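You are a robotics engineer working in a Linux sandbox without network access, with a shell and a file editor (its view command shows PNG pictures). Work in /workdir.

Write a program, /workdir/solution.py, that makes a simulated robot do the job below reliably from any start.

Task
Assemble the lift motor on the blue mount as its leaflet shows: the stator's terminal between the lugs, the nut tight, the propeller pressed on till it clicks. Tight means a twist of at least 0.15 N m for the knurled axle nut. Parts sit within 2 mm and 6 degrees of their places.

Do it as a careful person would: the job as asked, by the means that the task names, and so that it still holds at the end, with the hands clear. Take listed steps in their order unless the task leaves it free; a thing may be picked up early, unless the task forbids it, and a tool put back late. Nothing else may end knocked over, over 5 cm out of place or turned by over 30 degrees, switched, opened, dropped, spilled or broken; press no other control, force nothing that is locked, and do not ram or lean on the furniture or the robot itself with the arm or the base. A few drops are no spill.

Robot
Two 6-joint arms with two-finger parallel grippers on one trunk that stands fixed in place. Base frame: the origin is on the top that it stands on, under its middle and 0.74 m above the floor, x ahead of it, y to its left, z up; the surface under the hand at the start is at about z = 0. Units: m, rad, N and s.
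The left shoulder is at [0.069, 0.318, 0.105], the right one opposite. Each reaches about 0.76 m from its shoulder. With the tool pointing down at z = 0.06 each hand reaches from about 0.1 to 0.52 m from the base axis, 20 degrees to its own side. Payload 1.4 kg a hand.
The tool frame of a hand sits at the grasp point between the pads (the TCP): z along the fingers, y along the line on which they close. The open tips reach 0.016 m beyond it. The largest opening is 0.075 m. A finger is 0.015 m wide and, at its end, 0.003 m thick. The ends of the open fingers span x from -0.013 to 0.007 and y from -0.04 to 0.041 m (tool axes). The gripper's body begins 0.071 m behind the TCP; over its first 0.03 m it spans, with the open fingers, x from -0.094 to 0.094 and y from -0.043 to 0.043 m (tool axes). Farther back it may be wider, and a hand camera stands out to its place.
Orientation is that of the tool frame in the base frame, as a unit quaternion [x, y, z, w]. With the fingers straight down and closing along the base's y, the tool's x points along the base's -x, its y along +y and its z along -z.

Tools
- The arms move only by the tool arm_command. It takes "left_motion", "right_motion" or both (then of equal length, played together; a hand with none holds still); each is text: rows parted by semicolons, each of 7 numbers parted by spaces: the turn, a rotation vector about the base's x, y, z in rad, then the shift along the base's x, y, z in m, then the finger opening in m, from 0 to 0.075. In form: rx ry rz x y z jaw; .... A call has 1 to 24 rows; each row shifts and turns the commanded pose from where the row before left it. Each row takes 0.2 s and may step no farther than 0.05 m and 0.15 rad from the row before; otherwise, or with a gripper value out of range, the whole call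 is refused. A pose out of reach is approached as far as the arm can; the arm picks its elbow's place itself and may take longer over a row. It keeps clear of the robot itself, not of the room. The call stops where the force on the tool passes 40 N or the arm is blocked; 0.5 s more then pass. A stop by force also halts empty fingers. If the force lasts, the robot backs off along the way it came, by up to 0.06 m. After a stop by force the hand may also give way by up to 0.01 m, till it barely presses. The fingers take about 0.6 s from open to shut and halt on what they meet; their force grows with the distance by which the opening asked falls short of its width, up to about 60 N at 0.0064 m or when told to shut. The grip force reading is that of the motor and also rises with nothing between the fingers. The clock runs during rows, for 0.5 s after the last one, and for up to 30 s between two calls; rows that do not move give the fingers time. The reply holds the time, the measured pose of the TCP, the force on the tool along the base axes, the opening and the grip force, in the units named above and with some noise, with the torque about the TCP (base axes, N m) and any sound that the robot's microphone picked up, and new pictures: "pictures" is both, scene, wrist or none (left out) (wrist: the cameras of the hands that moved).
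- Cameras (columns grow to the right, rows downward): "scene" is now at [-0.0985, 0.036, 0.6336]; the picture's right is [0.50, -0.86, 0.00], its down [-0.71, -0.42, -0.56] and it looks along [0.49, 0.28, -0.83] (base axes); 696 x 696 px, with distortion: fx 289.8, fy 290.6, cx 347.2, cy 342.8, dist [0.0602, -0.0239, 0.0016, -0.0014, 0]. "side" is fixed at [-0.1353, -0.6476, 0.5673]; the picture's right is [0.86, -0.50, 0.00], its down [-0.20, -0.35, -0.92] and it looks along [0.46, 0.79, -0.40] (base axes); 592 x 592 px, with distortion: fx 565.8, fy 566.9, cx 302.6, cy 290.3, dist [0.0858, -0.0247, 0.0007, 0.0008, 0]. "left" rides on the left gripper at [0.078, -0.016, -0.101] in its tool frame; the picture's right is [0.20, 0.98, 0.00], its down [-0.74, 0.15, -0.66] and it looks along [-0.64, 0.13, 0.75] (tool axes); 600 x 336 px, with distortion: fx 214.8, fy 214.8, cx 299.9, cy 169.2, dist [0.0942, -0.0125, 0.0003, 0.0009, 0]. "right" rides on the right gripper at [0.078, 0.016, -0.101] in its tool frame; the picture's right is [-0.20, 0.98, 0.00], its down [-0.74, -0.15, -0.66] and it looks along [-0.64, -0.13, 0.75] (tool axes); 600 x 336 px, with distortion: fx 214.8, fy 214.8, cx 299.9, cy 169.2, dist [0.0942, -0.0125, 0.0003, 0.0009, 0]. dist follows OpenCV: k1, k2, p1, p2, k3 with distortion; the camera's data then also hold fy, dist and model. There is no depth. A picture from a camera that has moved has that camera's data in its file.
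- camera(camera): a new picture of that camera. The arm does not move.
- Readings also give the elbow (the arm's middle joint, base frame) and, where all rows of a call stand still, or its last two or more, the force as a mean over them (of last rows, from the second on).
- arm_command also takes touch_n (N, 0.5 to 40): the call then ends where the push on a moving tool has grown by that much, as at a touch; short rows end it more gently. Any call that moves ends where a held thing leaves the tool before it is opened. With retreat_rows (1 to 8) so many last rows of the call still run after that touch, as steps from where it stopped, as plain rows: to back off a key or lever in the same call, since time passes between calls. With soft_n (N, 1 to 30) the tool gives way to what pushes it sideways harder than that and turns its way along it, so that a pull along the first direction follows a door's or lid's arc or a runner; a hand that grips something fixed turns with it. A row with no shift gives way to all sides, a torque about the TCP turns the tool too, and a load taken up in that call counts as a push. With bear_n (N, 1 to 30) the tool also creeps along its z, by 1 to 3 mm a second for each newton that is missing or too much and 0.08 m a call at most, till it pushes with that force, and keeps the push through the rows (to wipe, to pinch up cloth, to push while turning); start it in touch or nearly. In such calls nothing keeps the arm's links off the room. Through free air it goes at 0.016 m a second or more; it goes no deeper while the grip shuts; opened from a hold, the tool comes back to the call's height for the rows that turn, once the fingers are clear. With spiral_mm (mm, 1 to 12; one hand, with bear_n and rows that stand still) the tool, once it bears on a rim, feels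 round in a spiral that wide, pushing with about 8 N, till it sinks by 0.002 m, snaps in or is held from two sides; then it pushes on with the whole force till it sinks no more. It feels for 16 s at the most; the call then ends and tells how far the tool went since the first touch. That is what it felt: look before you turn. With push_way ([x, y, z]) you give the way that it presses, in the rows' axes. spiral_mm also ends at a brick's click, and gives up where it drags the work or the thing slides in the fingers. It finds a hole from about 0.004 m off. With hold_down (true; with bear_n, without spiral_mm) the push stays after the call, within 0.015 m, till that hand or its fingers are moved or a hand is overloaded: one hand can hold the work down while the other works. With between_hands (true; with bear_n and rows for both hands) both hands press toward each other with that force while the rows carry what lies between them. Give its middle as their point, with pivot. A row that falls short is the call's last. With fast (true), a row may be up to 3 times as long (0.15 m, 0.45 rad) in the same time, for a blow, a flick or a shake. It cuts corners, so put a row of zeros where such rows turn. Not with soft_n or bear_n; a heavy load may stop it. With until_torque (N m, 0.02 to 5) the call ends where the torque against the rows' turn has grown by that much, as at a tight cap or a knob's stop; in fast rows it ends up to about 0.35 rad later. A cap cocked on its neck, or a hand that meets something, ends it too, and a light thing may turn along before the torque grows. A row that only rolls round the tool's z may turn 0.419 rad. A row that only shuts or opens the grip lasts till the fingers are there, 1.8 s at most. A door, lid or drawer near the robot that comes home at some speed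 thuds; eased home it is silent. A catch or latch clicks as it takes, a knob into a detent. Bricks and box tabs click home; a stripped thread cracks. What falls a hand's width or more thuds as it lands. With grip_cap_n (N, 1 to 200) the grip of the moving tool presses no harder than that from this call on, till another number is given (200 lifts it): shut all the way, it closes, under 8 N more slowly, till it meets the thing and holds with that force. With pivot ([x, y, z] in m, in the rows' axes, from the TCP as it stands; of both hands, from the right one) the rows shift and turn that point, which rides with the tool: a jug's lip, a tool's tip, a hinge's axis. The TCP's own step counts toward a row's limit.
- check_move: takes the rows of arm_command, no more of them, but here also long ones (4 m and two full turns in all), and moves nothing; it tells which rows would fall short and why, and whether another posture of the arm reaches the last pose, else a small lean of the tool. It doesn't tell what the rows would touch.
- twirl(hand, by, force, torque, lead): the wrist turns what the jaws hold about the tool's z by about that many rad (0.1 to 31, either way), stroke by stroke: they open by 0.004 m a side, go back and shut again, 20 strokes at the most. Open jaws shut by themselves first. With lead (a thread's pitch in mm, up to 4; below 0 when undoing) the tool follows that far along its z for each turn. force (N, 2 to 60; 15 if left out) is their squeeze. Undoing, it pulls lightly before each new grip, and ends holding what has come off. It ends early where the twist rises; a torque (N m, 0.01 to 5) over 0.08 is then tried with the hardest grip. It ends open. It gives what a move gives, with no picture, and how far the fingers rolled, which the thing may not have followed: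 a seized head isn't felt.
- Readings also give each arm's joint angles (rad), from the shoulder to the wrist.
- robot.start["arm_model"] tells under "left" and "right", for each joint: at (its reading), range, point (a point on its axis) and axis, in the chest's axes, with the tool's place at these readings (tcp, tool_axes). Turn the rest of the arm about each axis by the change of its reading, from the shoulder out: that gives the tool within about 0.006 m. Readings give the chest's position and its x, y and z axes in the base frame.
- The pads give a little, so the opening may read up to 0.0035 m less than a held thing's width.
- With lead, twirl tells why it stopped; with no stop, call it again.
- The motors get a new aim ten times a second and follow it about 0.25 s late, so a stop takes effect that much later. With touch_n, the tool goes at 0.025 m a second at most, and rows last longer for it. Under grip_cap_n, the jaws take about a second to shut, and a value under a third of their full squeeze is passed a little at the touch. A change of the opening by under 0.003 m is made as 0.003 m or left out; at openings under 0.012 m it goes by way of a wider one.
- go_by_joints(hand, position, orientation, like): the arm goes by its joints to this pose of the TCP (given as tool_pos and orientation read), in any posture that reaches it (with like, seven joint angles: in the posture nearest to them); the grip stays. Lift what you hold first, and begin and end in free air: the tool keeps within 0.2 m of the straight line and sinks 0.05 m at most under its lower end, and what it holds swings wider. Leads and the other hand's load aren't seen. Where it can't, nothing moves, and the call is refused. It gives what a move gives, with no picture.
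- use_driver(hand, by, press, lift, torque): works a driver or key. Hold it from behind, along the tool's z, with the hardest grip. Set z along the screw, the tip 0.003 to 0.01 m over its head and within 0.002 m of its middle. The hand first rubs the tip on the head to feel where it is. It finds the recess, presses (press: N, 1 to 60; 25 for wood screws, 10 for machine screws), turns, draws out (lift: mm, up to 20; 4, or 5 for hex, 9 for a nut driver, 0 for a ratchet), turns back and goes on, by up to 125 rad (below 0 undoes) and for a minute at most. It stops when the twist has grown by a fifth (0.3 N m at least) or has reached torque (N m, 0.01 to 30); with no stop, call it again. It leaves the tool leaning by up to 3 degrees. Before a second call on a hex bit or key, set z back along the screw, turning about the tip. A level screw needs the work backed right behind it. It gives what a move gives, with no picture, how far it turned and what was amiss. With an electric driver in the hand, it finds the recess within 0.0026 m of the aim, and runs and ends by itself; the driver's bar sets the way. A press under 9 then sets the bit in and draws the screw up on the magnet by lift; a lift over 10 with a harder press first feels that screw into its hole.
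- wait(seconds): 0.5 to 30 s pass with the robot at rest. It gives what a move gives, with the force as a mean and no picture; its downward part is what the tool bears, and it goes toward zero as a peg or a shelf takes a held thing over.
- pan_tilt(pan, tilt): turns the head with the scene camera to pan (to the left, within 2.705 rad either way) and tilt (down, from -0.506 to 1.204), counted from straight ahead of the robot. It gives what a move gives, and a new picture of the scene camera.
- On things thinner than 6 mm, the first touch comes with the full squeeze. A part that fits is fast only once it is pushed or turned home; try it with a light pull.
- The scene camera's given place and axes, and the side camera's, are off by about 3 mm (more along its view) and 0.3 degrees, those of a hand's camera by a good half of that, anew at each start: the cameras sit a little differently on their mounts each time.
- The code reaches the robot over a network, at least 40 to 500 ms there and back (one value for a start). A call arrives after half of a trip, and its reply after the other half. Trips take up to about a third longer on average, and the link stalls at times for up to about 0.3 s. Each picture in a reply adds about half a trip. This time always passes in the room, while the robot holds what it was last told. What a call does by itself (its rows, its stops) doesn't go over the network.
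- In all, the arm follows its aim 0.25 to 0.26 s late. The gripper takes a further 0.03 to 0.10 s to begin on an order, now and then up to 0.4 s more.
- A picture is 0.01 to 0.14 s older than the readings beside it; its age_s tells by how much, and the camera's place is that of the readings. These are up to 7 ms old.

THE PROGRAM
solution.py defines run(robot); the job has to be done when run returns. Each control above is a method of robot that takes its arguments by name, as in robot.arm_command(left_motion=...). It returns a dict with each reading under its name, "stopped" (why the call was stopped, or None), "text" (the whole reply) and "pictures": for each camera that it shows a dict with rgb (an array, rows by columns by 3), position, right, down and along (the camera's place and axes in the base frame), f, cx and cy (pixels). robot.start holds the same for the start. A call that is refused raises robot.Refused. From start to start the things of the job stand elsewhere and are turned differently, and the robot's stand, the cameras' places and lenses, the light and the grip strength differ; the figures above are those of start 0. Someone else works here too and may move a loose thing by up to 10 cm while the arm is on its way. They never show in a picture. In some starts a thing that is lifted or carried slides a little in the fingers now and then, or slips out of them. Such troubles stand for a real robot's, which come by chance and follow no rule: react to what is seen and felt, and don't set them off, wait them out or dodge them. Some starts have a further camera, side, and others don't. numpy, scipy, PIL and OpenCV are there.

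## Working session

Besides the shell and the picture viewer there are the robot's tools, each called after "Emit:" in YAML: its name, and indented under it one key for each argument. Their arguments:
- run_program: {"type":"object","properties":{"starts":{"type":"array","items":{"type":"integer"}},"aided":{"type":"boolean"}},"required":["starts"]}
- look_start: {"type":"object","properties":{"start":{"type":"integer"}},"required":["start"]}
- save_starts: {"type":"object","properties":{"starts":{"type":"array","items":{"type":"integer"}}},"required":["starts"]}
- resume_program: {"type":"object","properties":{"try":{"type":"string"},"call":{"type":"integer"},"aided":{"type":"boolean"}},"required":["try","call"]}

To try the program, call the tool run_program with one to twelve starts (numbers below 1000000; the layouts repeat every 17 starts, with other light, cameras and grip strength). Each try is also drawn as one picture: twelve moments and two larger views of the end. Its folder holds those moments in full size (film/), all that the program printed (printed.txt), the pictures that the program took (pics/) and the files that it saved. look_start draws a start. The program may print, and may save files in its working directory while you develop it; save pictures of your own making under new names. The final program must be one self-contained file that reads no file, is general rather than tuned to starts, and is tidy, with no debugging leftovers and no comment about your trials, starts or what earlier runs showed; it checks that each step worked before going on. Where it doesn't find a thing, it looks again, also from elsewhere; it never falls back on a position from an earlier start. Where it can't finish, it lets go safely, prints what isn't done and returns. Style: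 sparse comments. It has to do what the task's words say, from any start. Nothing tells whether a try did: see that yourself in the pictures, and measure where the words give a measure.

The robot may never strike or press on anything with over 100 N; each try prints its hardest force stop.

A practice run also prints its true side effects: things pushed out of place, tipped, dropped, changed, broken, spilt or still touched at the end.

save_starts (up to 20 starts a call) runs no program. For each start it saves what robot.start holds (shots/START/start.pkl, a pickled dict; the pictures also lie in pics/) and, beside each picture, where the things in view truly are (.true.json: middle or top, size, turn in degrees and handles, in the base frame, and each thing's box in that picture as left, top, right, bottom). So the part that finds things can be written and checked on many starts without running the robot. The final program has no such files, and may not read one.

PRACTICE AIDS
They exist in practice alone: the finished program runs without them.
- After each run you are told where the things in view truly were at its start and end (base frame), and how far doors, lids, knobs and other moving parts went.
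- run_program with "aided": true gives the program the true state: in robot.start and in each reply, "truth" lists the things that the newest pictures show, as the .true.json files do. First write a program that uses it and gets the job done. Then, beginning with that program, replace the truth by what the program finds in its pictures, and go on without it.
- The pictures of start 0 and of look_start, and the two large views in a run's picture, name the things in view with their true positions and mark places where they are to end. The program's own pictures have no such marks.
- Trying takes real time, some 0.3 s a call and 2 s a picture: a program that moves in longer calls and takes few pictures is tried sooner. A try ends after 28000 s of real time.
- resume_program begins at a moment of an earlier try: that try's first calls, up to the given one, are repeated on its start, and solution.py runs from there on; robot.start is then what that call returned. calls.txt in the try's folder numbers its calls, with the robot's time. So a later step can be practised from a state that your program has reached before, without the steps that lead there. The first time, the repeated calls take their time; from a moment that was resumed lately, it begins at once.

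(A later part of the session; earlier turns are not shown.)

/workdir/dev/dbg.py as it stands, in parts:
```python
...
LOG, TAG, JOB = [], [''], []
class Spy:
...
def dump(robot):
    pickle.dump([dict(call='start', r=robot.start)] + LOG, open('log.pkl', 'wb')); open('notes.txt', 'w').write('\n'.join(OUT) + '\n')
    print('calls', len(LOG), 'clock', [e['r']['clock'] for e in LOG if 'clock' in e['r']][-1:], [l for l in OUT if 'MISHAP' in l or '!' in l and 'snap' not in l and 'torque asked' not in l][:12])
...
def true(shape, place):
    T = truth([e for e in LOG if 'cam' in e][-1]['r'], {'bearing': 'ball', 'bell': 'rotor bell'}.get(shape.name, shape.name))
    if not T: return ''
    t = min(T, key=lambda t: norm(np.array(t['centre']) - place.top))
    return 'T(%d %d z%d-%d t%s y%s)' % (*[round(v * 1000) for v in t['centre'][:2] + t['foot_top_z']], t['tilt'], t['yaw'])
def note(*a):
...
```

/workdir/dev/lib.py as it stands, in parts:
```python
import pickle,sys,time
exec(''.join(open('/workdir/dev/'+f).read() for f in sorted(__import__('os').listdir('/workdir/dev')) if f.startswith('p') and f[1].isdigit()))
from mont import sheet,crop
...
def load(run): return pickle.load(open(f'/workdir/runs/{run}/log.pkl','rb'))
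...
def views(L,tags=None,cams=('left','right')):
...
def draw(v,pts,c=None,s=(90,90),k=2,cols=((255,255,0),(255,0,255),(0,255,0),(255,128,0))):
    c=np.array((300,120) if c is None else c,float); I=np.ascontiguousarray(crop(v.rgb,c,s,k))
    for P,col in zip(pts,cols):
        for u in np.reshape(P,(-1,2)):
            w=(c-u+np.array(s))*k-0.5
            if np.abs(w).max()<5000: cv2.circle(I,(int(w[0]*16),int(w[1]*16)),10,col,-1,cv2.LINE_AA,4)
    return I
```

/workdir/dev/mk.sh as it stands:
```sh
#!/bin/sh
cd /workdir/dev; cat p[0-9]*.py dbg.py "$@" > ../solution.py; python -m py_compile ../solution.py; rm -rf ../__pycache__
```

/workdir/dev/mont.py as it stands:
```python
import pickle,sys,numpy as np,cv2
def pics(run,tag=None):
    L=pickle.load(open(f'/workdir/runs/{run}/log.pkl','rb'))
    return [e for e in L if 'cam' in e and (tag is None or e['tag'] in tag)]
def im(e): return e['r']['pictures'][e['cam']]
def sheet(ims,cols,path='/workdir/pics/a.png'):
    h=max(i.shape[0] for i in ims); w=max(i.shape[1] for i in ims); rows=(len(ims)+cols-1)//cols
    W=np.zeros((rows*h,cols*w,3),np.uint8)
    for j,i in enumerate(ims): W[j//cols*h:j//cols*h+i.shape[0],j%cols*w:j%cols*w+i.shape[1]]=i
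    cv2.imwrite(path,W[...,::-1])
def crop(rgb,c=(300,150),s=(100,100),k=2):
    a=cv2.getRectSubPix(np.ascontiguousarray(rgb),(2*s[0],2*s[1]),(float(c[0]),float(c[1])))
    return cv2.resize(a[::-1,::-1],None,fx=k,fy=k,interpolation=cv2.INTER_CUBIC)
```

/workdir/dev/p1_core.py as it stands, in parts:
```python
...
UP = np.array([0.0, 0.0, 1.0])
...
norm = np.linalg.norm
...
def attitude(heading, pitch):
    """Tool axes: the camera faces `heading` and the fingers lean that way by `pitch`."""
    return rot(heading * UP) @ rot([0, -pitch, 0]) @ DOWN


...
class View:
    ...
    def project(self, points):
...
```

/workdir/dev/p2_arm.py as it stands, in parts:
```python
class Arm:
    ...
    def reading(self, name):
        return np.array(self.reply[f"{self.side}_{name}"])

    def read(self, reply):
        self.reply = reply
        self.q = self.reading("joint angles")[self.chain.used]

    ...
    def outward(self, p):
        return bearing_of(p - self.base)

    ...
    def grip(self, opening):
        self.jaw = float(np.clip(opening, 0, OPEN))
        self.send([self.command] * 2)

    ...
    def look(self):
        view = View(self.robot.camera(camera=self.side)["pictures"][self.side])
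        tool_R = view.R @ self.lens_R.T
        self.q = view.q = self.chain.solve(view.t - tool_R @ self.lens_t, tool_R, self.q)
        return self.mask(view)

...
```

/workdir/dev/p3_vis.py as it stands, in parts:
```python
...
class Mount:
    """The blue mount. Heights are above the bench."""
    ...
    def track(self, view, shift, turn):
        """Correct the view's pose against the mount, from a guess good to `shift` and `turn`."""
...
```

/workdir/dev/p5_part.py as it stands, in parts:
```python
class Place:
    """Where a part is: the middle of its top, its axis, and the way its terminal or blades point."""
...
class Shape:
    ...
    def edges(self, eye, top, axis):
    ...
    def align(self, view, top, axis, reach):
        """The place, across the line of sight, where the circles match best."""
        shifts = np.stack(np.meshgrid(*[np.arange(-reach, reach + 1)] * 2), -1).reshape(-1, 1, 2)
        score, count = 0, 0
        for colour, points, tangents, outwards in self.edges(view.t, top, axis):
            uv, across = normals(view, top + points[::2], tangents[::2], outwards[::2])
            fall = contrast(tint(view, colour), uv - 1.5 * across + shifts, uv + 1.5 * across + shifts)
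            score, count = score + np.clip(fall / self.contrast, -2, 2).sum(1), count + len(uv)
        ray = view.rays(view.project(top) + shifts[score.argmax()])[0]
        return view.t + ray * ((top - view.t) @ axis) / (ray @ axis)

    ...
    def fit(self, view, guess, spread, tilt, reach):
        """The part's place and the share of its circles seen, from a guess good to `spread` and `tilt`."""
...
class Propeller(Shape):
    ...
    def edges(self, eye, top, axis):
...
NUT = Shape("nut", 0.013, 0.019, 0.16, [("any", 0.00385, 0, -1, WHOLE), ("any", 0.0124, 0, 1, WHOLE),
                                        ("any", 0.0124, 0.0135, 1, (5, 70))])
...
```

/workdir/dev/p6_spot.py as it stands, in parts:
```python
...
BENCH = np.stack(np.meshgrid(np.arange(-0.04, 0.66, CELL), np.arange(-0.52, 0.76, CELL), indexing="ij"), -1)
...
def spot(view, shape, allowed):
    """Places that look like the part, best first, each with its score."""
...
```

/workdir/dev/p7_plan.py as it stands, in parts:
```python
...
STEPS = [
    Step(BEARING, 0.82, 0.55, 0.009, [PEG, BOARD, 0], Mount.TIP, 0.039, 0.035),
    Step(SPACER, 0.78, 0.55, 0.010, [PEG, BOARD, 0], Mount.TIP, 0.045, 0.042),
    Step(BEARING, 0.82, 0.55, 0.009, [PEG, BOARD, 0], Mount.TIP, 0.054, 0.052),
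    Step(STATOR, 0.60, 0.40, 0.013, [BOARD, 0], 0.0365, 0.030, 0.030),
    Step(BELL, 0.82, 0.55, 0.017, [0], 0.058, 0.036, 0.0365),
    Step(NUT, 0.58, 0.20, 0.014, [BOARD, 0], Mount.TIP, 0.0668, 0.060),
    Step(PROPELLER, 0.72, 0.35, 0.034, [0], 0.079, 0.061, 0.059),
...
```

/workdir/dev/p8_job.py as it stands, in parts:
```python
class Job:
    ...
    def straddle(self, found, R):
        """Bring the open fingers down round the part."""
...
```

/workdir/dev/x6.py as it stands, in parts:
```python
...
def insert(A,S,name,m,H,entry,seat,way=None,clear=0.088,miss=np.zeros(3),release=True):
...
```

```bash
cd /workdir; sed -n 1,25p dev/e7.py; sed -n 250,266p runs/011_start0/calls.txt | cut -c1-200; python - <<'E'
import sys; sys.path.insert(0,'/workdir/dev')
from lib import *
L=load('011_start0')
for i in (238,249,256,263): print(i, L[i]['r']['text'].replace('\n',' | ')[:900]); print()
print(L[255]['cal'], L[255]['mount'])
arms,V=views(L[:215])
sheet([v.rgb[::-1,::-1] for v in V if v.i in (178,200,103,107)],2)
print([(v.i,v.tag) for v in V if 175<v.i<201])
E
```

```text
def run(robot):
  robot=Spy(robot); print('arm_model' in robot.start, list(robot.start['pictures']))
  try:
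    now=robot.start; robot.start=pickle.load(open('/workdir/dev/start8_0.pkl','rb'))
    m=Mount(mount_xy(robot),0); A=Arm(robot,'left'); A.reply=now; A.command=A.q
    A.move(A.pose()[0],A.pose()[1]); calibrate(A,m)
    t=truth(robot.start,'propeller')[0]; top=np.r_[t['centre'][:2],0.04]; way=np.radians(t['yaw']+90)
    H=pick(A,PROPELLER,'propeller',top,0.05,0.034,way+0.5,way)
    insert(A,PROPELLER,'propeller',m,H,0.079,0.06,way=0.0,clear=0.095,release=False)
    TAG[0]='press'; R=level(0,H,0.0); foot=H['top']-H['ax']*0.04
    for z in (0.062,0.055,0.05,0.045,0.04,0.035,0.03):
        A.move(m.centre+UP*z-R@foot,R,step=0.005,free=False,rest=2); p,Rt=A.pose(); print(z,mm(p+Rt@foot-m.centre),mm((Rt@H['ax'])[:2]),A.reading('ft_force')); A.look(); print(tr('propeller',m.tip))
        if 'click' in A.reply['text']: break
    A.move(p,Rt,free=False); A.grip(0.06); A.move(p+UP*0.05,Rt); A.look(); print(tr('propeller',m.tip))
  finally: dump(robot)
250 431.5 s arm_command
251 431.6 s camera
252 432.9 s arm_command
253 433.0 s camera
254 434.7 s arm_command
255 434.8 s camera
256 477.6 s twirl
257 479.4 s arm_command
258 479.5 s camera
259 480.8 s arm_command
260 480.9 s camera
261 482.6 s arm_command
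262 482.7 s camera
263 552.5 s twirl
264 555.5 s arm_command
265 555.6 s camera
266 556.9 s arm_command
238 clock: 349.5 | left_tool_pos: [0.318, 0.3535, 0.0819] | left_orientation: [0.536, 0.844, 0.009, 0.023] | left_ft_force: [2.6, 0.6, 1.3] | left_mean force: [2.59, 0.07, 1.21] | left_moment: [-0.06, 0.02, 0.06] | left_finger_gap: 0.0398 | left_grip_force: 0.0 | left_joint angles: [-0.058, -0.01, 0.0, 2.004, 1.101, 1.559, -1.189] | left_elbow: [0.0769, 0.3009, 0.3689] | right_tool_pos: [0.3194, -0.3937, 0.1562] | right_orientation: [0.18, 0.982, -0.005, 0.054] | right_ft_force: [1.0, -0.4, 0.0] | right_mean force: [-0.13, -0.01, -0.02] | right_moment: [-0.02, 0.0, -0.01] | right_finger_gap: 0.075 | right_grip_force: 0.0 | right_joint angles: [-0.354, 0.089, 0.0, 1.595, 1.351, 1.56, 0.01] | right_elbow: [0.1009, -0.315, 0.3679] | chest position: [-0.0001, -0.0001, 0.1051] | chest axes: [[1.0, 0.0, 0.0], [0.0, 1.0, 0.0], [0.0, 0.0, 1.0]] | head pan, tilt: [0.452, 1.0] | fingers rolled: 17.453

249 clock: 428.0 | left_tool_pos: [0.3172, 0.3557, 0.082] | left_orientation: [0.543, 0.839, -0.001, 0.025] | left_ft_force: [2.7, 0.4, 1.4] | left_mean force: [2.46, 0.0, 1.25] | left_moment: [-0.04, 0.05, 0.03] | left_finger_gap: 0.0397 | left_grip_force: 0.0 | left_joint angles: [-0.075, -0.007, 0.0, 1.997, 1.112, 1.539, -1.222] | left_elbow: [0.0779, 0.3011, 0.3691] | right_tool_pos: [0.3195, -0.3935, 0.1566] | right_orientation: [0.182, 0.982, -0.004, 0.054] | right_ft_force: [0.0, 0.8, -1.0] | right_mean force: [-0.17, 0.07, -0.13] | right_moment: [-0.04, 0.0, 0.03] | right_finger_gap: 0.075 | right_grip_force: 0.0 | right_joint angles: [-0.354, 0.089, 0.0, 1.593, 1.351, 1.56, 0.012] | right_elbow: [0.1009, -0.315, 0.3679] | chest position: [-0.0001, -0.0001, 0.1051] | chest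 axes: [[1.0, 0.0, 0.0], [0.0, 1.0, 0.0], [0.0, 0.0, 1.0]] | head pan, tilt: [0.452, 1.0] | fingers rolled: 17.45

256 clock: 477.6 | left_tool_pos: [0.3169, 0.3515, 0.0808] | left_orientation: [0.084, 0.996, 0.007, 0.002] | left_ft_force: [0.7, -0.8, -0.3] | left_mean force: [-0.19, 0.12, 0.22] | left_moment: [0.0, 0.01, -0.02] | left_finger_gap: 0.0598 | left_grip_force: 0.1 | left_joint angles: [-0.14, 0.127, 0.0, 1.866, 1.14, 1.583, -0.309] | left_elbow: [0.1131, 0.3069, 0.3671] | right_tool_pos: [0.3194, -0.3933, 0.1567] | right_orientation: [0.182, 0.982, -0.004, 0.054] | right_ft_force: [0.4, 0.2, -1.0] | right_mean force: [-0.04, -0.15, 0.02] | right_moment: [0.0, -0.01, -0.02] | right_finger_gap: 0.075 | right_grip_force: 0.0 | right_joint angles: [-0.354, 0.089, 0.0, 1.593, 1.351, 1.559, 0.012] | right_elbow: [0.1009, -0.315, 0.3679] | chest position: [-0.0001, -0.0001, 0.1051] | chest axes: [[1.0, 0.0, 0.0], [0.0, 1.0, 0.0], [0.0, 0.0, 1.0]] | head pan, tilt: [0.452, 1.0] | fingers rolled: 3.6

263 clock: 552.5 | left_tool_pos: [0.3181, 0.3575, 0.0781] | left_orientation: [0.516, 0.857, -0.008, 0.001] | left_ft_force: [1.8, 0.1, 0.7] | left_mean force: [2.57, -0.21, 1.12] | left_moment: [-0.04, 0.02, 0.05] | left_finger_gap: 0.0445 | left_grip_force: 0.2 | left_joint angles: [-0.075, 0.051, 0.0, 1.96, 1.138, 1.555, -1.161] | left_elbow: [0.0931, 0.302, 0.3691] | right_tool_pos: [0.3194, -0.3932, 0.1567] | right_orientation: [0.183, 0.982, -0.003, 0.054] | right_ft_force: [0.4, 0.0, -0.4] | right_mean force: [0.24, 0.11, 0.09] | right_moment: [-0.01, -0.03, -0.01] | right_finger_gap: 0.075 | right_grip_force: 0.0 | right_joint angles: [-0.354, 0.089, 0.0, 1.593, 1.351, 1.559, 0.014] | right_elbow: [0.1009, -0.315, 0.3679] | chest position: [-0.0001, -0.0001, 0.1051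] | chest axes: [[1.0, 0.0, 0.0], [0.0, 1.0, 0.0], [0.0, 0.0, 1.0]] | head pan, tilt: [0.452, 1.0] | fingers rolled: 17.

(array([ 0.001, -0.026,  0.026,  0.007, -0.006,  0.011,  0.002,  0.001,  0.004,  0.007, -0.001,  0.005]), array([ 0.003,  0.001, -0.001])) (array([0.316, 0.348, 0.   ]), np.float64(0.0))
[(178, 'nut:inspect<find<<module><_run_code<_run_module_as_main'), (188, 'nut:overviews<guesses<find<<module><_run_code'), (190, 'nut:overviews<guesses<find<<module><_run_code'), (192, 'nut:overviews<guesses<find<<module><_run_code'), (195, 'nut:overviews<guesses<find<<module><_run_code'), (197, 'nut:overviews<guesses<find<<module><_run_code'), (200, 'nut:inspect<find<<module><_run_code<_run_module_as_main')]
```

View /workdir/pics/a.png

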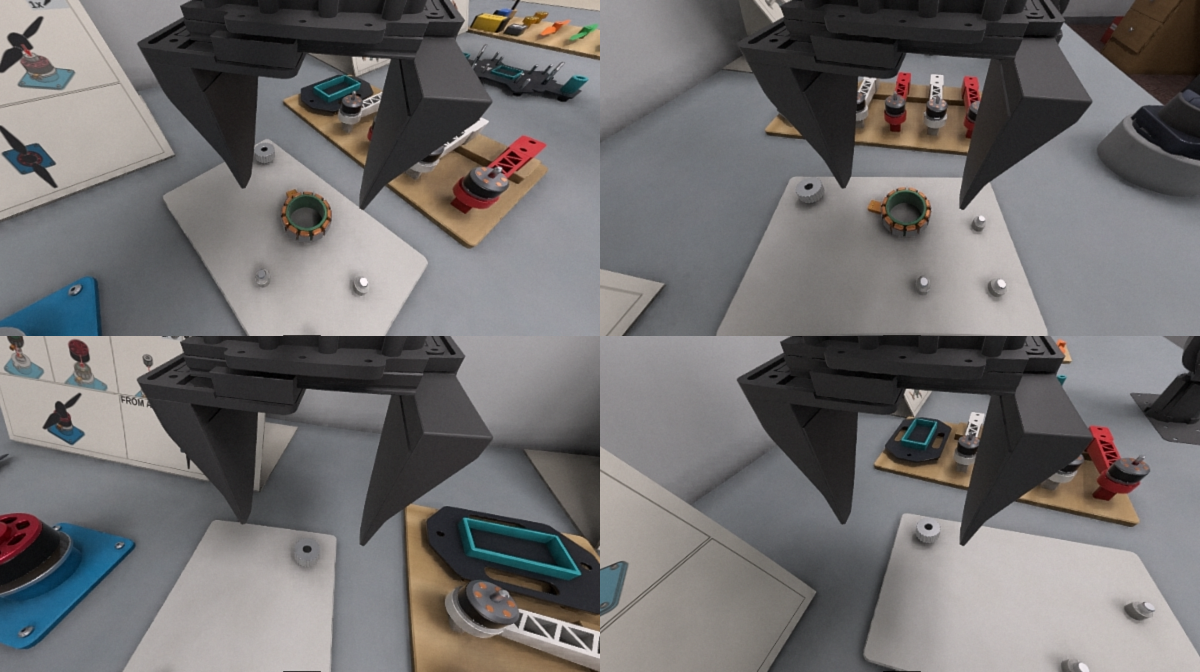

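```bash
cd /workdir/dev; cat > e8.py <<'E'


def revive(robot, run, call):
    L = pickle.load(open(f'/workdir/runs/{run}/log.pkl', 'rb'))
    now = robot.start; robot.start = L[0]['r']
    job = Job(robot); JOB[:] = [job]
    for arm in job.arms:
        arm.read(now); arm.command = arm.q; arm.jaw = arm.gap
        for e in L[:call + 1]:
            if e.get('cam') == arm.side: arm.errors, arm.lens_shift = e['cal']; arm.sightings = [None]
    job.mount = Mount(*L[call]['mount']); job.done = STEPS[:L[call]['done']]
    return job
def run(robot):
  robot = Spy(robot)
  try:
    job = revive(robot, '011_start0', 256); arm = job.left
    nut = Place(job.mount.centre + UP * 0.079)
    nut = job.straddle(nut, attitude(arm.outward(nut.top), 0))[0]
    def yaw():
        arm.look(); return true(NUT, nut)
    def roll(a, n=1, **o):
        arm.read(robot.arm_command(left_motion='; '.join([f'0 0 {-a} 0 0 0 {arm.jaw}'] * n + [f'0 0 0 0 0 0 {arm.jaw}'] * 3), **o))
        print('%.2f' % a, 'q6 %.3f' % arm.q[5], 'mz', arm.reading('moment'), arm.reply['stopped'], yaw())
    print('free')
    for a in (0.05, 0.05, -0.05, -0.05, -0.05): roll(a)
    arm.command = arm.q; arm.grip(0); print('grip', arm.gap, arm.reading('grip_force'), yaw())
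    for a in [0.012] * 7: roll(a)
    for a in [-0.02] * 10: roll(a)
    roll(0.03, 14, until_torque=0.25)
    roll(0.0)
    roll(0.03, 14, until_torque=0.25)
  finally: dump(robot)
E
./mk.sh e8.py; cat > /tmp/a.py <<'E'
import sys; sys.path.insert(0,'/workdir/dev')
from lib import *
def note(*a): pass
L=load('011_start0'); arms,V=views(L[:215])
ims=[]
for v in V:
    if v.i in (178,200,203):
        sp=spot(v,NUT,norm(BENCH-[0.396,0.115],axis=-1)<0.1)
        f,sh=NUT.fit(v,sp[0][1],[0.01,0.01,0.006],0.01,12); print(sp[0][0],sp[0][1].top,f.top,sh)
        for top in (sp[0][1].top,f.top):
            P=[v.project(top+p) for c,p,t,o in NUT.edges(v.t,top,UP)]
            ims.append(draw(v,P,v.project(top),(30,30),6))
sheet(ims,4)
E
python /tmp/a.py
```

```text
0.6993965050910563 [0.394 0.114 0.026] [0.392 0.113 0.025] 0.12857142857142856
0.7446046319305556 [0.396 0.114 0.026] [0.395 0.112 0.024] 0.6571428571428571Traceback (most recent call last):
  File "/tmp/a.py", line 9, in <module>
    f,sh=NUT.fit(v,sp[0][1],[0.01,0.01,0.006],0.01,12); print(sp[0][0],sp[0][1].top,f.top,sh)
                   ~~^^^
IndexError: list index out of range
```

View /workdir/pics/a.png

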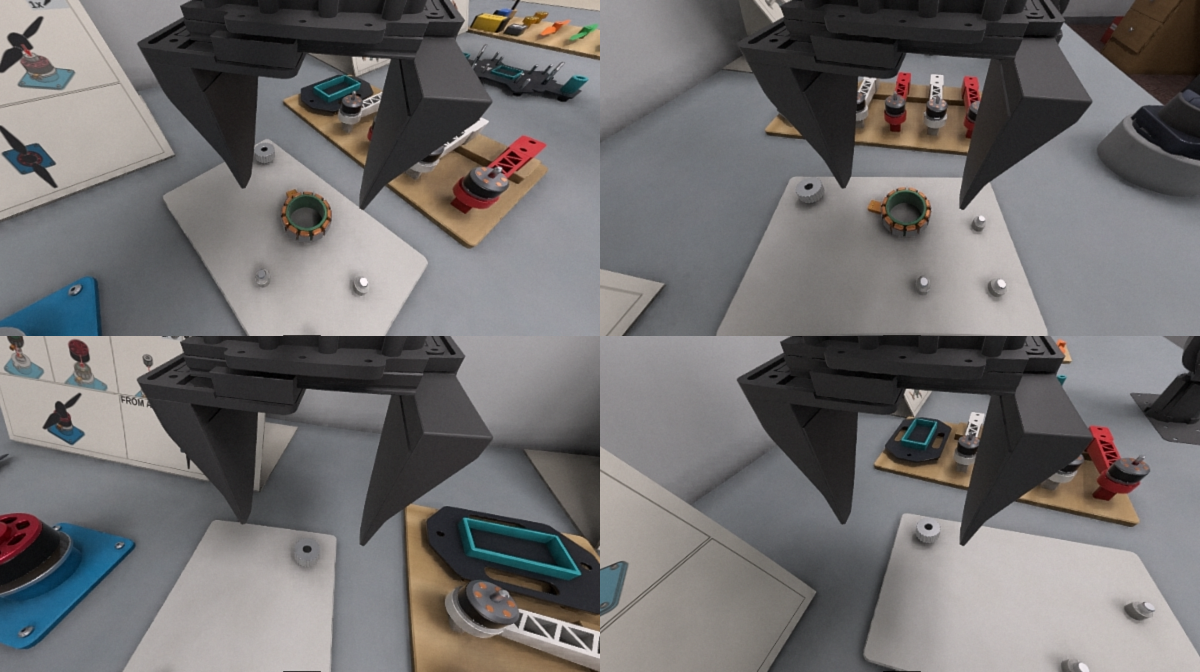

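Emit:
resume_program:
  try: "011_start0"
  call: 256
  aided: true

```text
start 0: the program ran to its end; ended at 528 s after 58 calls; force stops 0; side effects: lift bell is still touched; lift nut is still touched; picture: runs/012_start0/film.png
truly, at the start (base frame, m): ball bearing middle [0.211, 0.18, 0.022], turned 98.0 degrees; ball bearing middle [0.27, 0.188, 0.022], turned 98.0 degrees; brass bearing spacer middle [0.218, 0.126, 0.023], turned 98.0 degrees; copper-wound stator middle [0.3, 0.125, 0.019], turned 79.0 degrees; rotor bell middle [0.188, 0.401, 0.014], turned 139.0 degrees; knurled axle nut middle [0.396, 0.115, 0.018], turned 98.0 degrees; spinner propeller middle [0.303, 0.545, 0.02], turned -76.0 degrees; quadcopter hub plate middle [0.325, -0.37, 0.024], turned -90.0 degrees; quadcopter leaflet middle [0.596, -0.37, 0.133], turned -90.0 degrees; white motor arm middle [0.38, -0.07, 0.039], turned 90.0 degrees; arm board middle [0.347, -0.07, 0.009], turned -90.0 degrees; top plate middle [0.462, -0.07, 0.023], turned 0.0 degrees; red motor arm middle [0.324, -0.07, 0.039], turned 90.0 degrees; white motor arm middle [0.268, -0.07, 0.039], turned 90.0 degrees; red motor arm middle [0.212, -0.07, 0.039], turned 90.0 degrees; flight controller middle [0.412, -0.615, 0.016], turned -90.0 degrees
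truly, at the end (base frame, m): ball bearing middle [0.317, 0.35, 0.055], turned 155.0 degrees; ball bearing middle [0.317, 0.35, 0.039], turned -86.0 degrees; brass bearing spacer middle [0.317, 0.35, 0.047], turned -104.0 degrees; copper-wound stator middle [0.309, 0.35, 0.041], turned -91.0 degrees; rotor bell middle [0.317, 0.351, 0.051], turned 47.0 degrees; knurled axle nut middle [0.317, 0.35, 0.069], turned -163.0 degrees; spinner propeller middle [0.303, 0.545, 0.02], turned -76.0 degrees; quadcopter hub plate middle [0.325, -0.37, 0.024], turned -90.0 degrees; motor parts board middle [0.307, 0.148, 0.012], turned -82.0 degrees; lift motor leaflet middle [0.572, 0.419, 0.133], turned -89.0 degrees; quadcopter leaflet middle [0.596, -0.37, 0.133], turned -90.0 degrees; flight controller middle [0.412, -0.615, 0.016], turned -90.0 degrees; clip-in battery middle [0.472, -0.612, 0.021], turned -90.0 degrees; orange push-on propeller middle [0.357, -0.675, 0.022], turned 0.0 degrees; green push-on propeller middle [0.307, -0.675, 0.022], turned 0.0 degrees; green push-on propeller middle [0.257, -0.675, 0.022], turned 0.0 degrees
free
0.05 q6 -0.065 mz [0.   0.   0.01] None T(317 350 z60-79 t0 y-163.0)
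0.05 q6 -0.106 mz [ 0.01 -0.01  0.02] None T(317 350 z60-79 t0 y-163.0)
-0.05 q6 -0.084 mz [-0.04  0.01 -0.05] None T(317 350 z60-79 t0 y-163.0)
-0.05 q6 -0.040 mz [-0.01  0.04 -0.03] None T(317 350 z60-79 t0 y-163.0)
-0.05 q6 0.000 mz [ 0.01  0.07 -0.04] None T(317 350 z60-79 t0 y-163.0)
grip 0.028 60.1 T(317 350 z60-79 t0 y-163.0)
0.01 q6 0.002 mz [ 0.01  0.   -0.02] None T(317 350 z60-79 t0 y-163.0)
0.01 q6 0.002 mz [0.01 0.02 0.03] None T(317 350 z60-79 t0 y-163.0)
0.01 q6 -0.007 mz [0.   0.01 0.04] None T(317 350 z60-79 t0 y-163.0)
0.01 q6 -0.019 mz [0.04 0.01 0.  ] None T(317 350 z60-79 t0 y-163.0)
0.01 q6 -0.026 mz [0.05 0.02 0.02] None T(317 350 z60-79 t0 y-163.0)
0.01 q6 -0.042 mz [0.04 0.02 0.04] None T(317 350 z60-79 t0 y-163.0)
0.01 q6 -0.044 mz [0.03 0.03 0.04] None T(317 350 z60-79 t0 y-163.0)
-0.02 q6 -0.044 mz [-0.02 -0.02  0.  ] None T(317 350 z60-79 t0 y-163.0)
-0.02 q6 -0.040 mz [ 0.02  0.01 -0.06] None T(317 350 z60-79 t0 y-163.0)
-0.02 q6 -0.017 mz [-0.01  0.01 -0.03] None T(317 350 z60-79 t0 y-163.0)
-0.02 q6 -0.009 mz [ 0.02  0.01 -0.04] None T(317 350 z60-79 t0 y-163.0)
-0.02 q6 0.012 mz [ 0.02 -0.02 -0.03] None T(317 350 z60-79 t0 y-163.0)
-0.02 q6 0.028 mz [-0.01  0.03 -0.03] None T(317 350 z60-79 t0 y-163.0)
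-0.02 q6 0.044 mz [ 0.    0.02 -0.04] None T(317 350 z60-79 t0 y-163.0)
-0.02 q6 0.061 mz [-0.01 -0.01 -0.03] None T(317 350 z60-79 t0 y-163.0)
-0.02 q6 0.082 mz [ 0.    0.03 -0.06] None T(317 350 z60-79 t0 y-163.0)
-0.02 q6 0.098 mz [-0.01 -0.01  0.  ] None T(317 350 z60-79 t0 y-163.0)
0.03 q6 -0.234 mz [ 0.05 -0.03  0.05] None T(317 350 z60-79 t0 y-163.0)
0.00 q6 -0.236 mz [-0.01 -0.01 -0.01] None T(317 350 z60-79 t0 y-163.0)
0.03 q6 -0.597 mz [0.03 0.05 0.07] None T(317 350 z60-79 t0 y-163.0)
calls 58 clock [527.8] []
```

```bash
cd /workdir/dev; cat ../runs/012_start0/notes.txt | head -20; sed -i 's/if v.i in (178,200,203)/if v.i in (178,200)/; s/^sheet.*//' /tmp/a.py; cat >> /tmp/a.py <<'E'
L=load('012_start0'); P=[e for e in L if 'cam' in e]
for k in (1,2,3,8,9,12,-1):
    ims.append(crop(P[k]['r']['pictures']['left']['rgb'],(300,160),(60,60),3))
L=load('011_start0')
for i in (237,248,255,262,271): ims.append(crop(L[i]['r']['pictures']['left']['rgb'],(300,160),(60,60),3))
sheet(ims,4)
E
python /tmp/a.py
```

```text
2 axle 0.271 [-0.0 -0.0 78.4] None T(317 350 z60-79 t0 y-163.0)
2 axle 0.357 [-0.1 -0.0 80.9] None T(317 350 z60-79 t0 y-163.0)
2 axle 0.157 [-0.0 -0.0 93.0] None T(317 350 z60-79 t0 y-163.0)
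2  miss [-1.1 3.6 0.9]
4 axle 0.300 [-0.0 0.0 79.0] None T(317 350 z60-79 t0 y-163.0)
4 axle 0.414 [-0.0 -0.0 81.1] None T(317 350 z60-79 t0 y-163.0)
4 axle 0.186 [-0.1 0.1 92.7] None T(317 350 z60-79 t0 y-163.0)
4  miss [1.1 0.4 3.2]
6 axle 0.400 [-0.0 0.1 79.0] None T(317 350 z60-79 t0 y-163.0)
6 axle 0.171 [0.0 0.0 89.7] None T(317 350 z60-79 t0 y-163.0)
6 axle 0.057 [-0.0 -0.0 96.5] None T(317 350 z60-79 t0 y-163.0)
6  miss [0.9 0.1 -0.3]
0.6993965050910563 [0.394 0.114 0.026] [0.392 0.113 0.025] 0.12857142857142856
0.7446046319305556 [0.396 0.114 0.026] [0.395 0.112 0.024] 0.6571428571428571
```

View /workdir/pics/a.png

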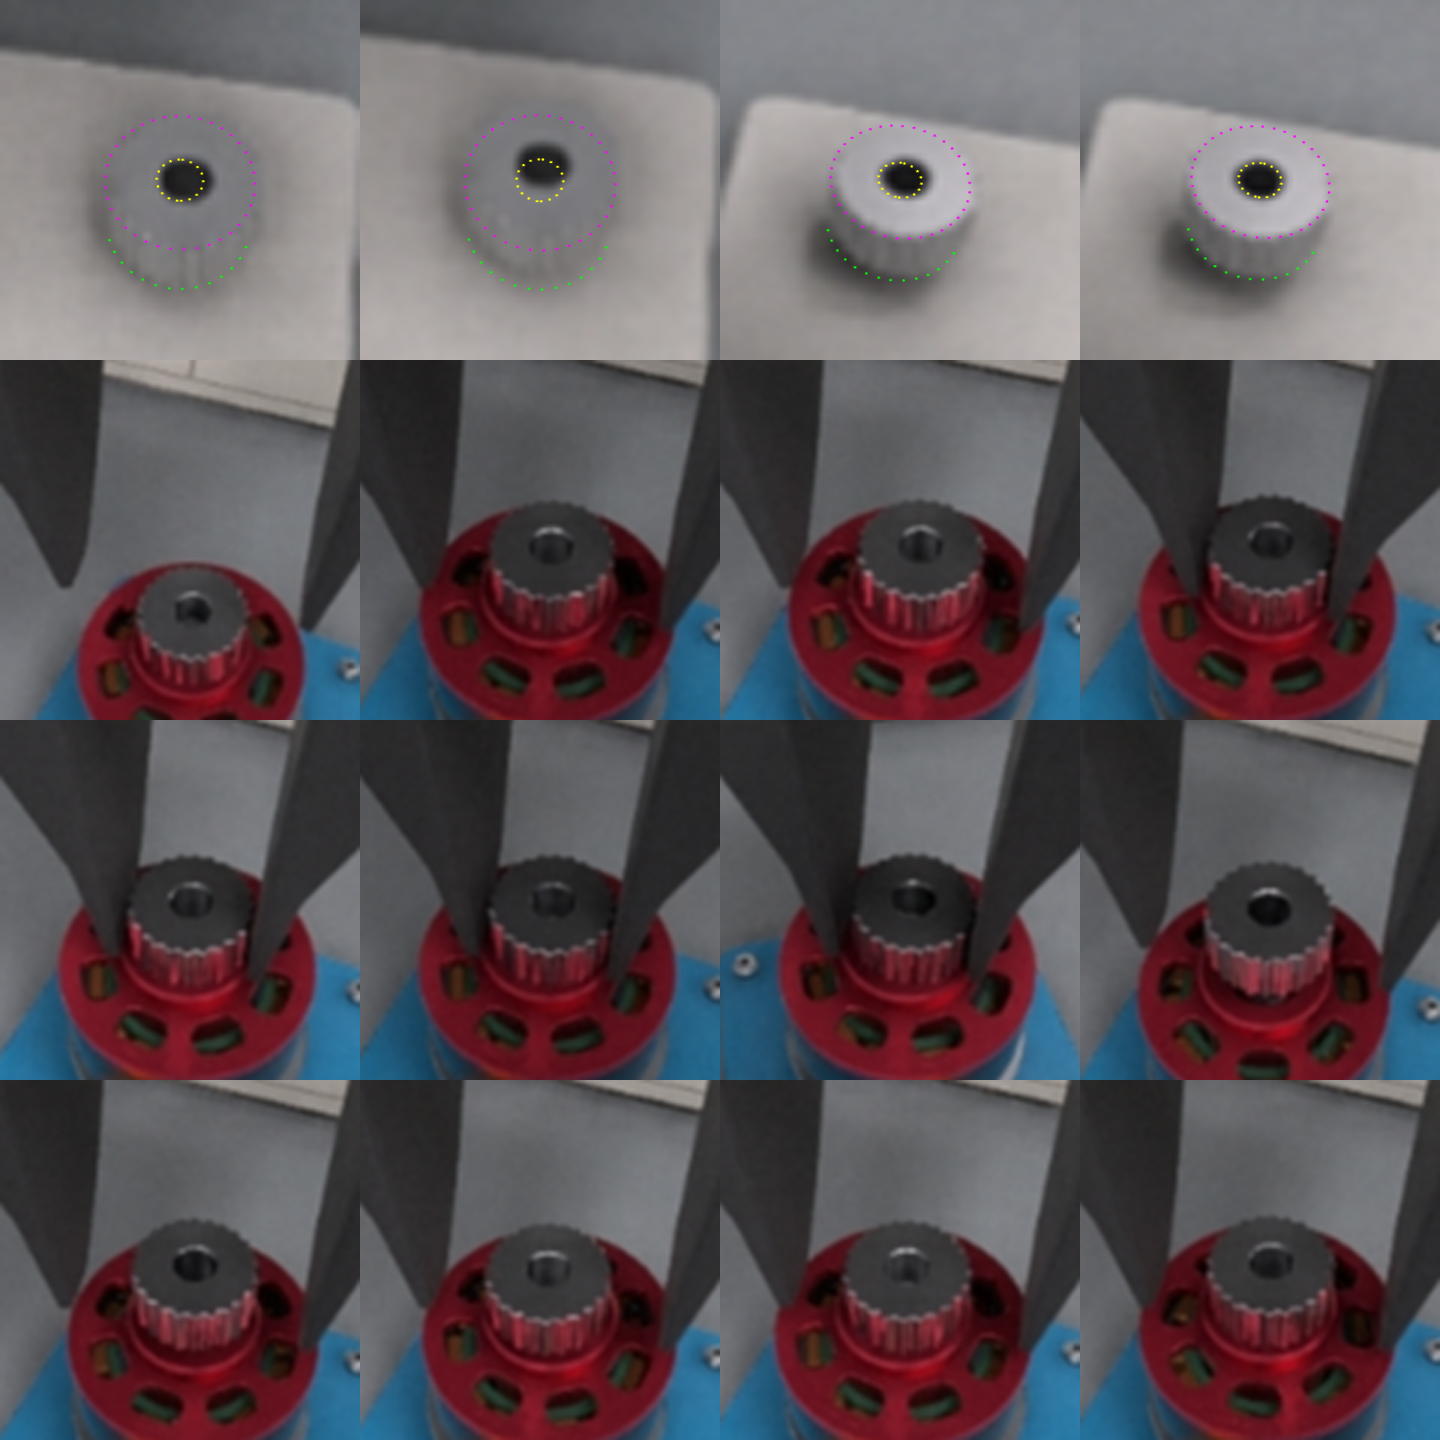

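```bash
cd /workdir/dev; sed -i 's/Step(NUT, 0.58, 0.20, 0.014,/Step(NUT, 0.58, 0.20, 0.009,/' p7_plan.py; sed -i 's/np.clip(fall \/ self.contrast, -2, 2).sum(1)/np.arcsinh(fall \/ self.contrast).sum(1)/' p5_part.py; ./mk.sh e8.py
cat > /tmp/a.py <<'E'
import sys; sys.path.insert(0,'/workdir/dev')
from lib import *
def note(*a): pass
L=load('011_start0'); arms,V=views(L[:300])
ims=[]
for v in V:
    if v.i in (178,200):
        sp=spot(v,NUT,norm(BENCH-[0.396,0.115],axis=-1)<0.1)
        f,sh=NUT.fit(v,sp[0][1],[0.01,0.01,0.006],0.01,12); print(sp[0][0],sp[0][1].top,f.top,sh)
    if v.i in (231,237,251,253,255,258,260,265):
        m=Mount(*v.e['mount']); m.track(v,0.004,0.015)
        T=[t for t in v.e['r']['truth'] if 'nut' in t['name']][0]; z=T['foot_top_z'][1]
        top=m.centre+UP*z
        P=[v.project(top+p) for c,p,t,o in NUT.edges(v.t,top,UP)]
        ims.append(draw(v,P,v.project(top),(36,36),5))
        o=[]
        for rise in (-0.002,0,0.002,0.006):
            f,sh=NUT.fit(v,Place(top+UP*rise),[0.0003,0.0003,0.005],0.01,4); o.append('%.2f %.1f'%(sh,(f.top[2]-z)*1000))
        print(v.i,z,v.support,o)
sheet(ims,4)
E
python /tmp/a.py
```

```text
0.6993965050910563 [0.394 0.114 0.026] [0.394 0.113 0.027] 0.3
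0.7446046319305556 [0.396 0.114 0.026] [0.395 0.112 0.024] 0.6571428571428571
231 0.086 95 ['0.51 0.1', '0.51 0.2', '0.49 0.2', '0.53 0.4']
237 0.086 93 ['0.63 0.3', '0.61 0.3', '0.63 0.4', '0.63 0.4']
251 0.079 98 ['0.33 0.5', '0.33 0.3', '0.34 0.5', '0.36 0.9']
253 0.079 101 ['0.40 0.7', '0.41 1.0', '0.43 1.3', '0.49 1.9']
255 0.079 95 ['0.37 0.6', '0.43 0.4', '0.41 0.4', '0.41 0.8']
258 0.079 93 ['0.40 0.1', '0.40 0.1', '0.39 0.2', '0.37 2.5']
260 0.079 96 ['0.37 -0.1', '0.33 0.2', '0.33 0.3', '0.39 2.4']
265 0.079 92 ['0.40 -0.7', '0.40 -0.7', '0.41 -0.6', '0.37 2.4']
```

View /workdir/pics/a.png

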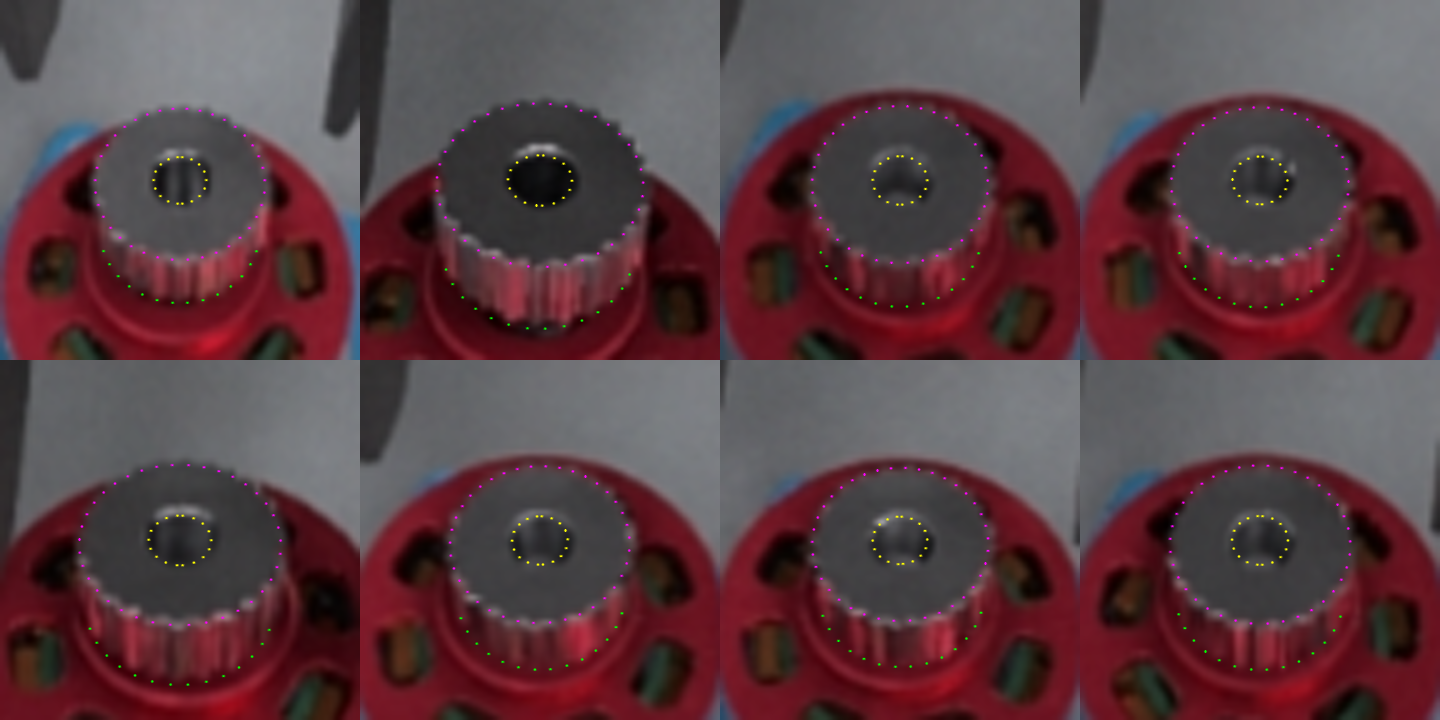

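Emit:
resume_program:
  try: "011_start0"
  call: 256
  aided: true

```text
start 0: the program ran to its end; ended at 527 s after 60 calls; force stops 0; side effects: lift nut is still touched; picture: runs/013_start0/film.png
truly, at the start (base frame, m): ball bearing middle [0.211, 0.18, 0.022], turned 98.0 degrees; ball bearing middle [0.27, 0.188, 0.022], turned 98.0 degrees; brass bearing spacer middle [0.218, 0.126, 0.023], turned 98.0 degrees; copper-wound stator middle [0.3, 0.125, 0.019], turned 79.0 degrees; rotor bell middle [0.188, 0.401, 0.014], turned 139.0 degrees; knurled axle nut middle [0.396, 0.115, 0.018], turned 98.0 degrees; spinner propeller middle [0.303, 0.545, 0.02], turned -76.0 degrees; quadcopter hub plate middle [0.325, -0.37, 0.024], turned -90.0 degrees; quadcopter leaflet middle [0.596, -0.37, 0.133], turned -90.0 degrees; white motor arm middle [0.38, -0.07, 0.039], turned 90.0 degrees; arm board middle [0.347, -0.07, 0.009], turned -90.0 degrees; top plate middle [0.462, -0.07, 0.023], turned 0.0 degrees; red motor arm middle [0.324, -0.07, 0.039], turned 90.0 degrees; white motor arm middle [0.268, -0.07, 0.039], turned 90.0 degrees; red motor arm middle [0.212, -0.07, 0.039], turned 90.0 degrees; flight controller middle [0.412, -0.615, 0.016], turned -90.0 degrees
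truly, at the end (base frame, m): copper-wound stator middle [0.309, 0.35, 0.041], turned -91.0 degrees; rotor bell middle [0.317, 0.351, 0.051], turned 86.0 degrees; knurled axle nut middle [0.317, 0.35, 0.069], turned -160.0 degrees; spinner propeller middle [0.303, 0.545, 0.02], turned -76.0 degrees; quadcopter hub plate middle [0.325, -0.37, 0.024], turned -90.0 degrees; motor parts board middle [0.307, 0.148, 0.012], turned -82.0 degrees; lift motor leaflet middle [0.572, 0.419, 0.133], turned -89.0 degrees; quadcopter leaflet middle [0.596, -0.37, 0.133], turned -90.0 degrees; flight controller middle [0.412, -0.615, 0.016], turned -90.0 degrees; clip-in battery middle [0.472, -0.612, 0.021], turned -90.0 degrees; orange push-on propeller middle [0.357, -0.675, 0.022], turned 0.0 degrees; green push-on propeller middle [0.307, -0.675, 0.022], turned 0.0 degrees; green push-on propeller middle [0.257, -0.675, 0.022], turned 0.0 degrees; propeller board middle [0.347, -0.675, 0.014], turned -90.0 degrees; gold thumb nut middle [0.412, -0.677, 0.019], turned 90.0 degrees; orange push-on propeller middle [0.207, -0.675, 0.022], turned 0.0 degrees
free
0.05 q6 -0.056 mz [-0.03  0.04  0.01] None T(317 350 z60-79 t0 y-163.0)
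0.05 q6 -0.105 mz [-0.08  0.01  0.01] None T(317 350 z60-79 t0 y-163.0)
-0.05 q6 -0.075 mz [-0.05  0.03 -0.03] None T(317 350 z60-79 t0 y-163.0)
-0.05 q6 -0.035 mz [-0.04  0.03 -0.04] None T(317 350 z60-79 t0 y-163.0)
-0.05 q6 0.010 mz [-0.02 -0.01 -0.02] None T(317 350 z60-79 t0 y-163.0)
grip 0.0246 59.8 T(317 350 z60-79 t0 y-163.0)
0.01 q6 0.012 mz [ 0.02 -0.04 -0.06] None T(317 350 z60-79 t0 y-163.0)
0.01 q6 0.010 mz [ 0.03 -0.04 -0.03] None T(317 350 z60-79 t0 y-163.0)
0.01 q6 0.009 mz [ 0.06 -0.05  0.06] None T(317 350 z60-79 t0 y-163.0)
0.01 q6 0.009 mz [0.04 0.04 0.12] None T(317 350 z60-79 t0 y-163.0)
0.01 q6 0.007 mz [ 0.21 -0.04  0.19] None T(317 350 z60-79 t0 y-163.0)
0.01 q6 0.005 mz [0.22 0.07 0.31] None T(317 350 z60-79 t0 y-163.0)
0.01 q6 0.000 mz [0.17 0.08 0.29] None T(317 350 z60-79 t0 y-163.0)
-0.02 q6 -0.003 mz [ 0.3  -0.05  0.25] None T(317 350 z60-79 t0 y-163.0)
-0.02 q6 -0.003 mz [0.29 0.03 0.05] None T(317 350 z60-79 t0 y-163.0)
-0.02 q6 -0.002 mz [0.24 0.   0.  ] None T(317 350 z60-79 t0 y-163.0)
-0.02 q6 0.000 mz [ 0.19 -0.02 -0.23] None T(317 350 z60-79 t0 y-163.0)
-0.02 q6 0.003 mz [ 0.14 -0.01 -0.29] None T(317 350 z60-79 t0 y-163.0)
-0.02 q6 0.014 mz [-0.09 -0.06 -0.31] None T(317 350 z60-79 t0 y-162.0)
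-0.02 q6 0.028 mz [-0.06 -0.11 -0.32] None T(317 350 z60-79 t0 y-161.0)
-0.02 q6 0.047 mz [-0.1  -0.12 -0.31] None T(317 350 z60-79 t0 y-160.0)
-0.02 q6 0.065 mz [-0.11 -0.18 -0.36] None T(317 350 z60-79 t0 y-159.0)
-0.02 q6 0.080 mz [-0.1  -0.22 -0.32] None T(317 350 z60-79 t0 y-157.0)
0.03 q6 -0.178 mz [ 0.15  0.01 -0.04] stopped in row 15 (left hand): the torque grew by the amount asked; the commanded pose is now the measured one T(317 350 z60-79 t0 y-158.0)
0.00 q6 -0.178 mz [ 0.17  0.01 -0.07] None T(317 350 z60-79 t0 y-158.0)
0.03 q6 -0.201 mz [ 0.1   0.06 -0.04] stopped in row 5 (left hand): the torque grew by the amount asked; the commanded pose is now the measured one T(317 350 z60-79 t0 y-160.0)
calls 60 clock [527.2] ["   ! 55 arm_command ['stopped in row 15 (left hand): the torque grew by the amount asked; the commanded pose is now the measured one']", "   ! 59 arm_command ['stopped in row 5 (left hand): the torque grew by the amount asked; the commanded pose is now the measured one']"]
```

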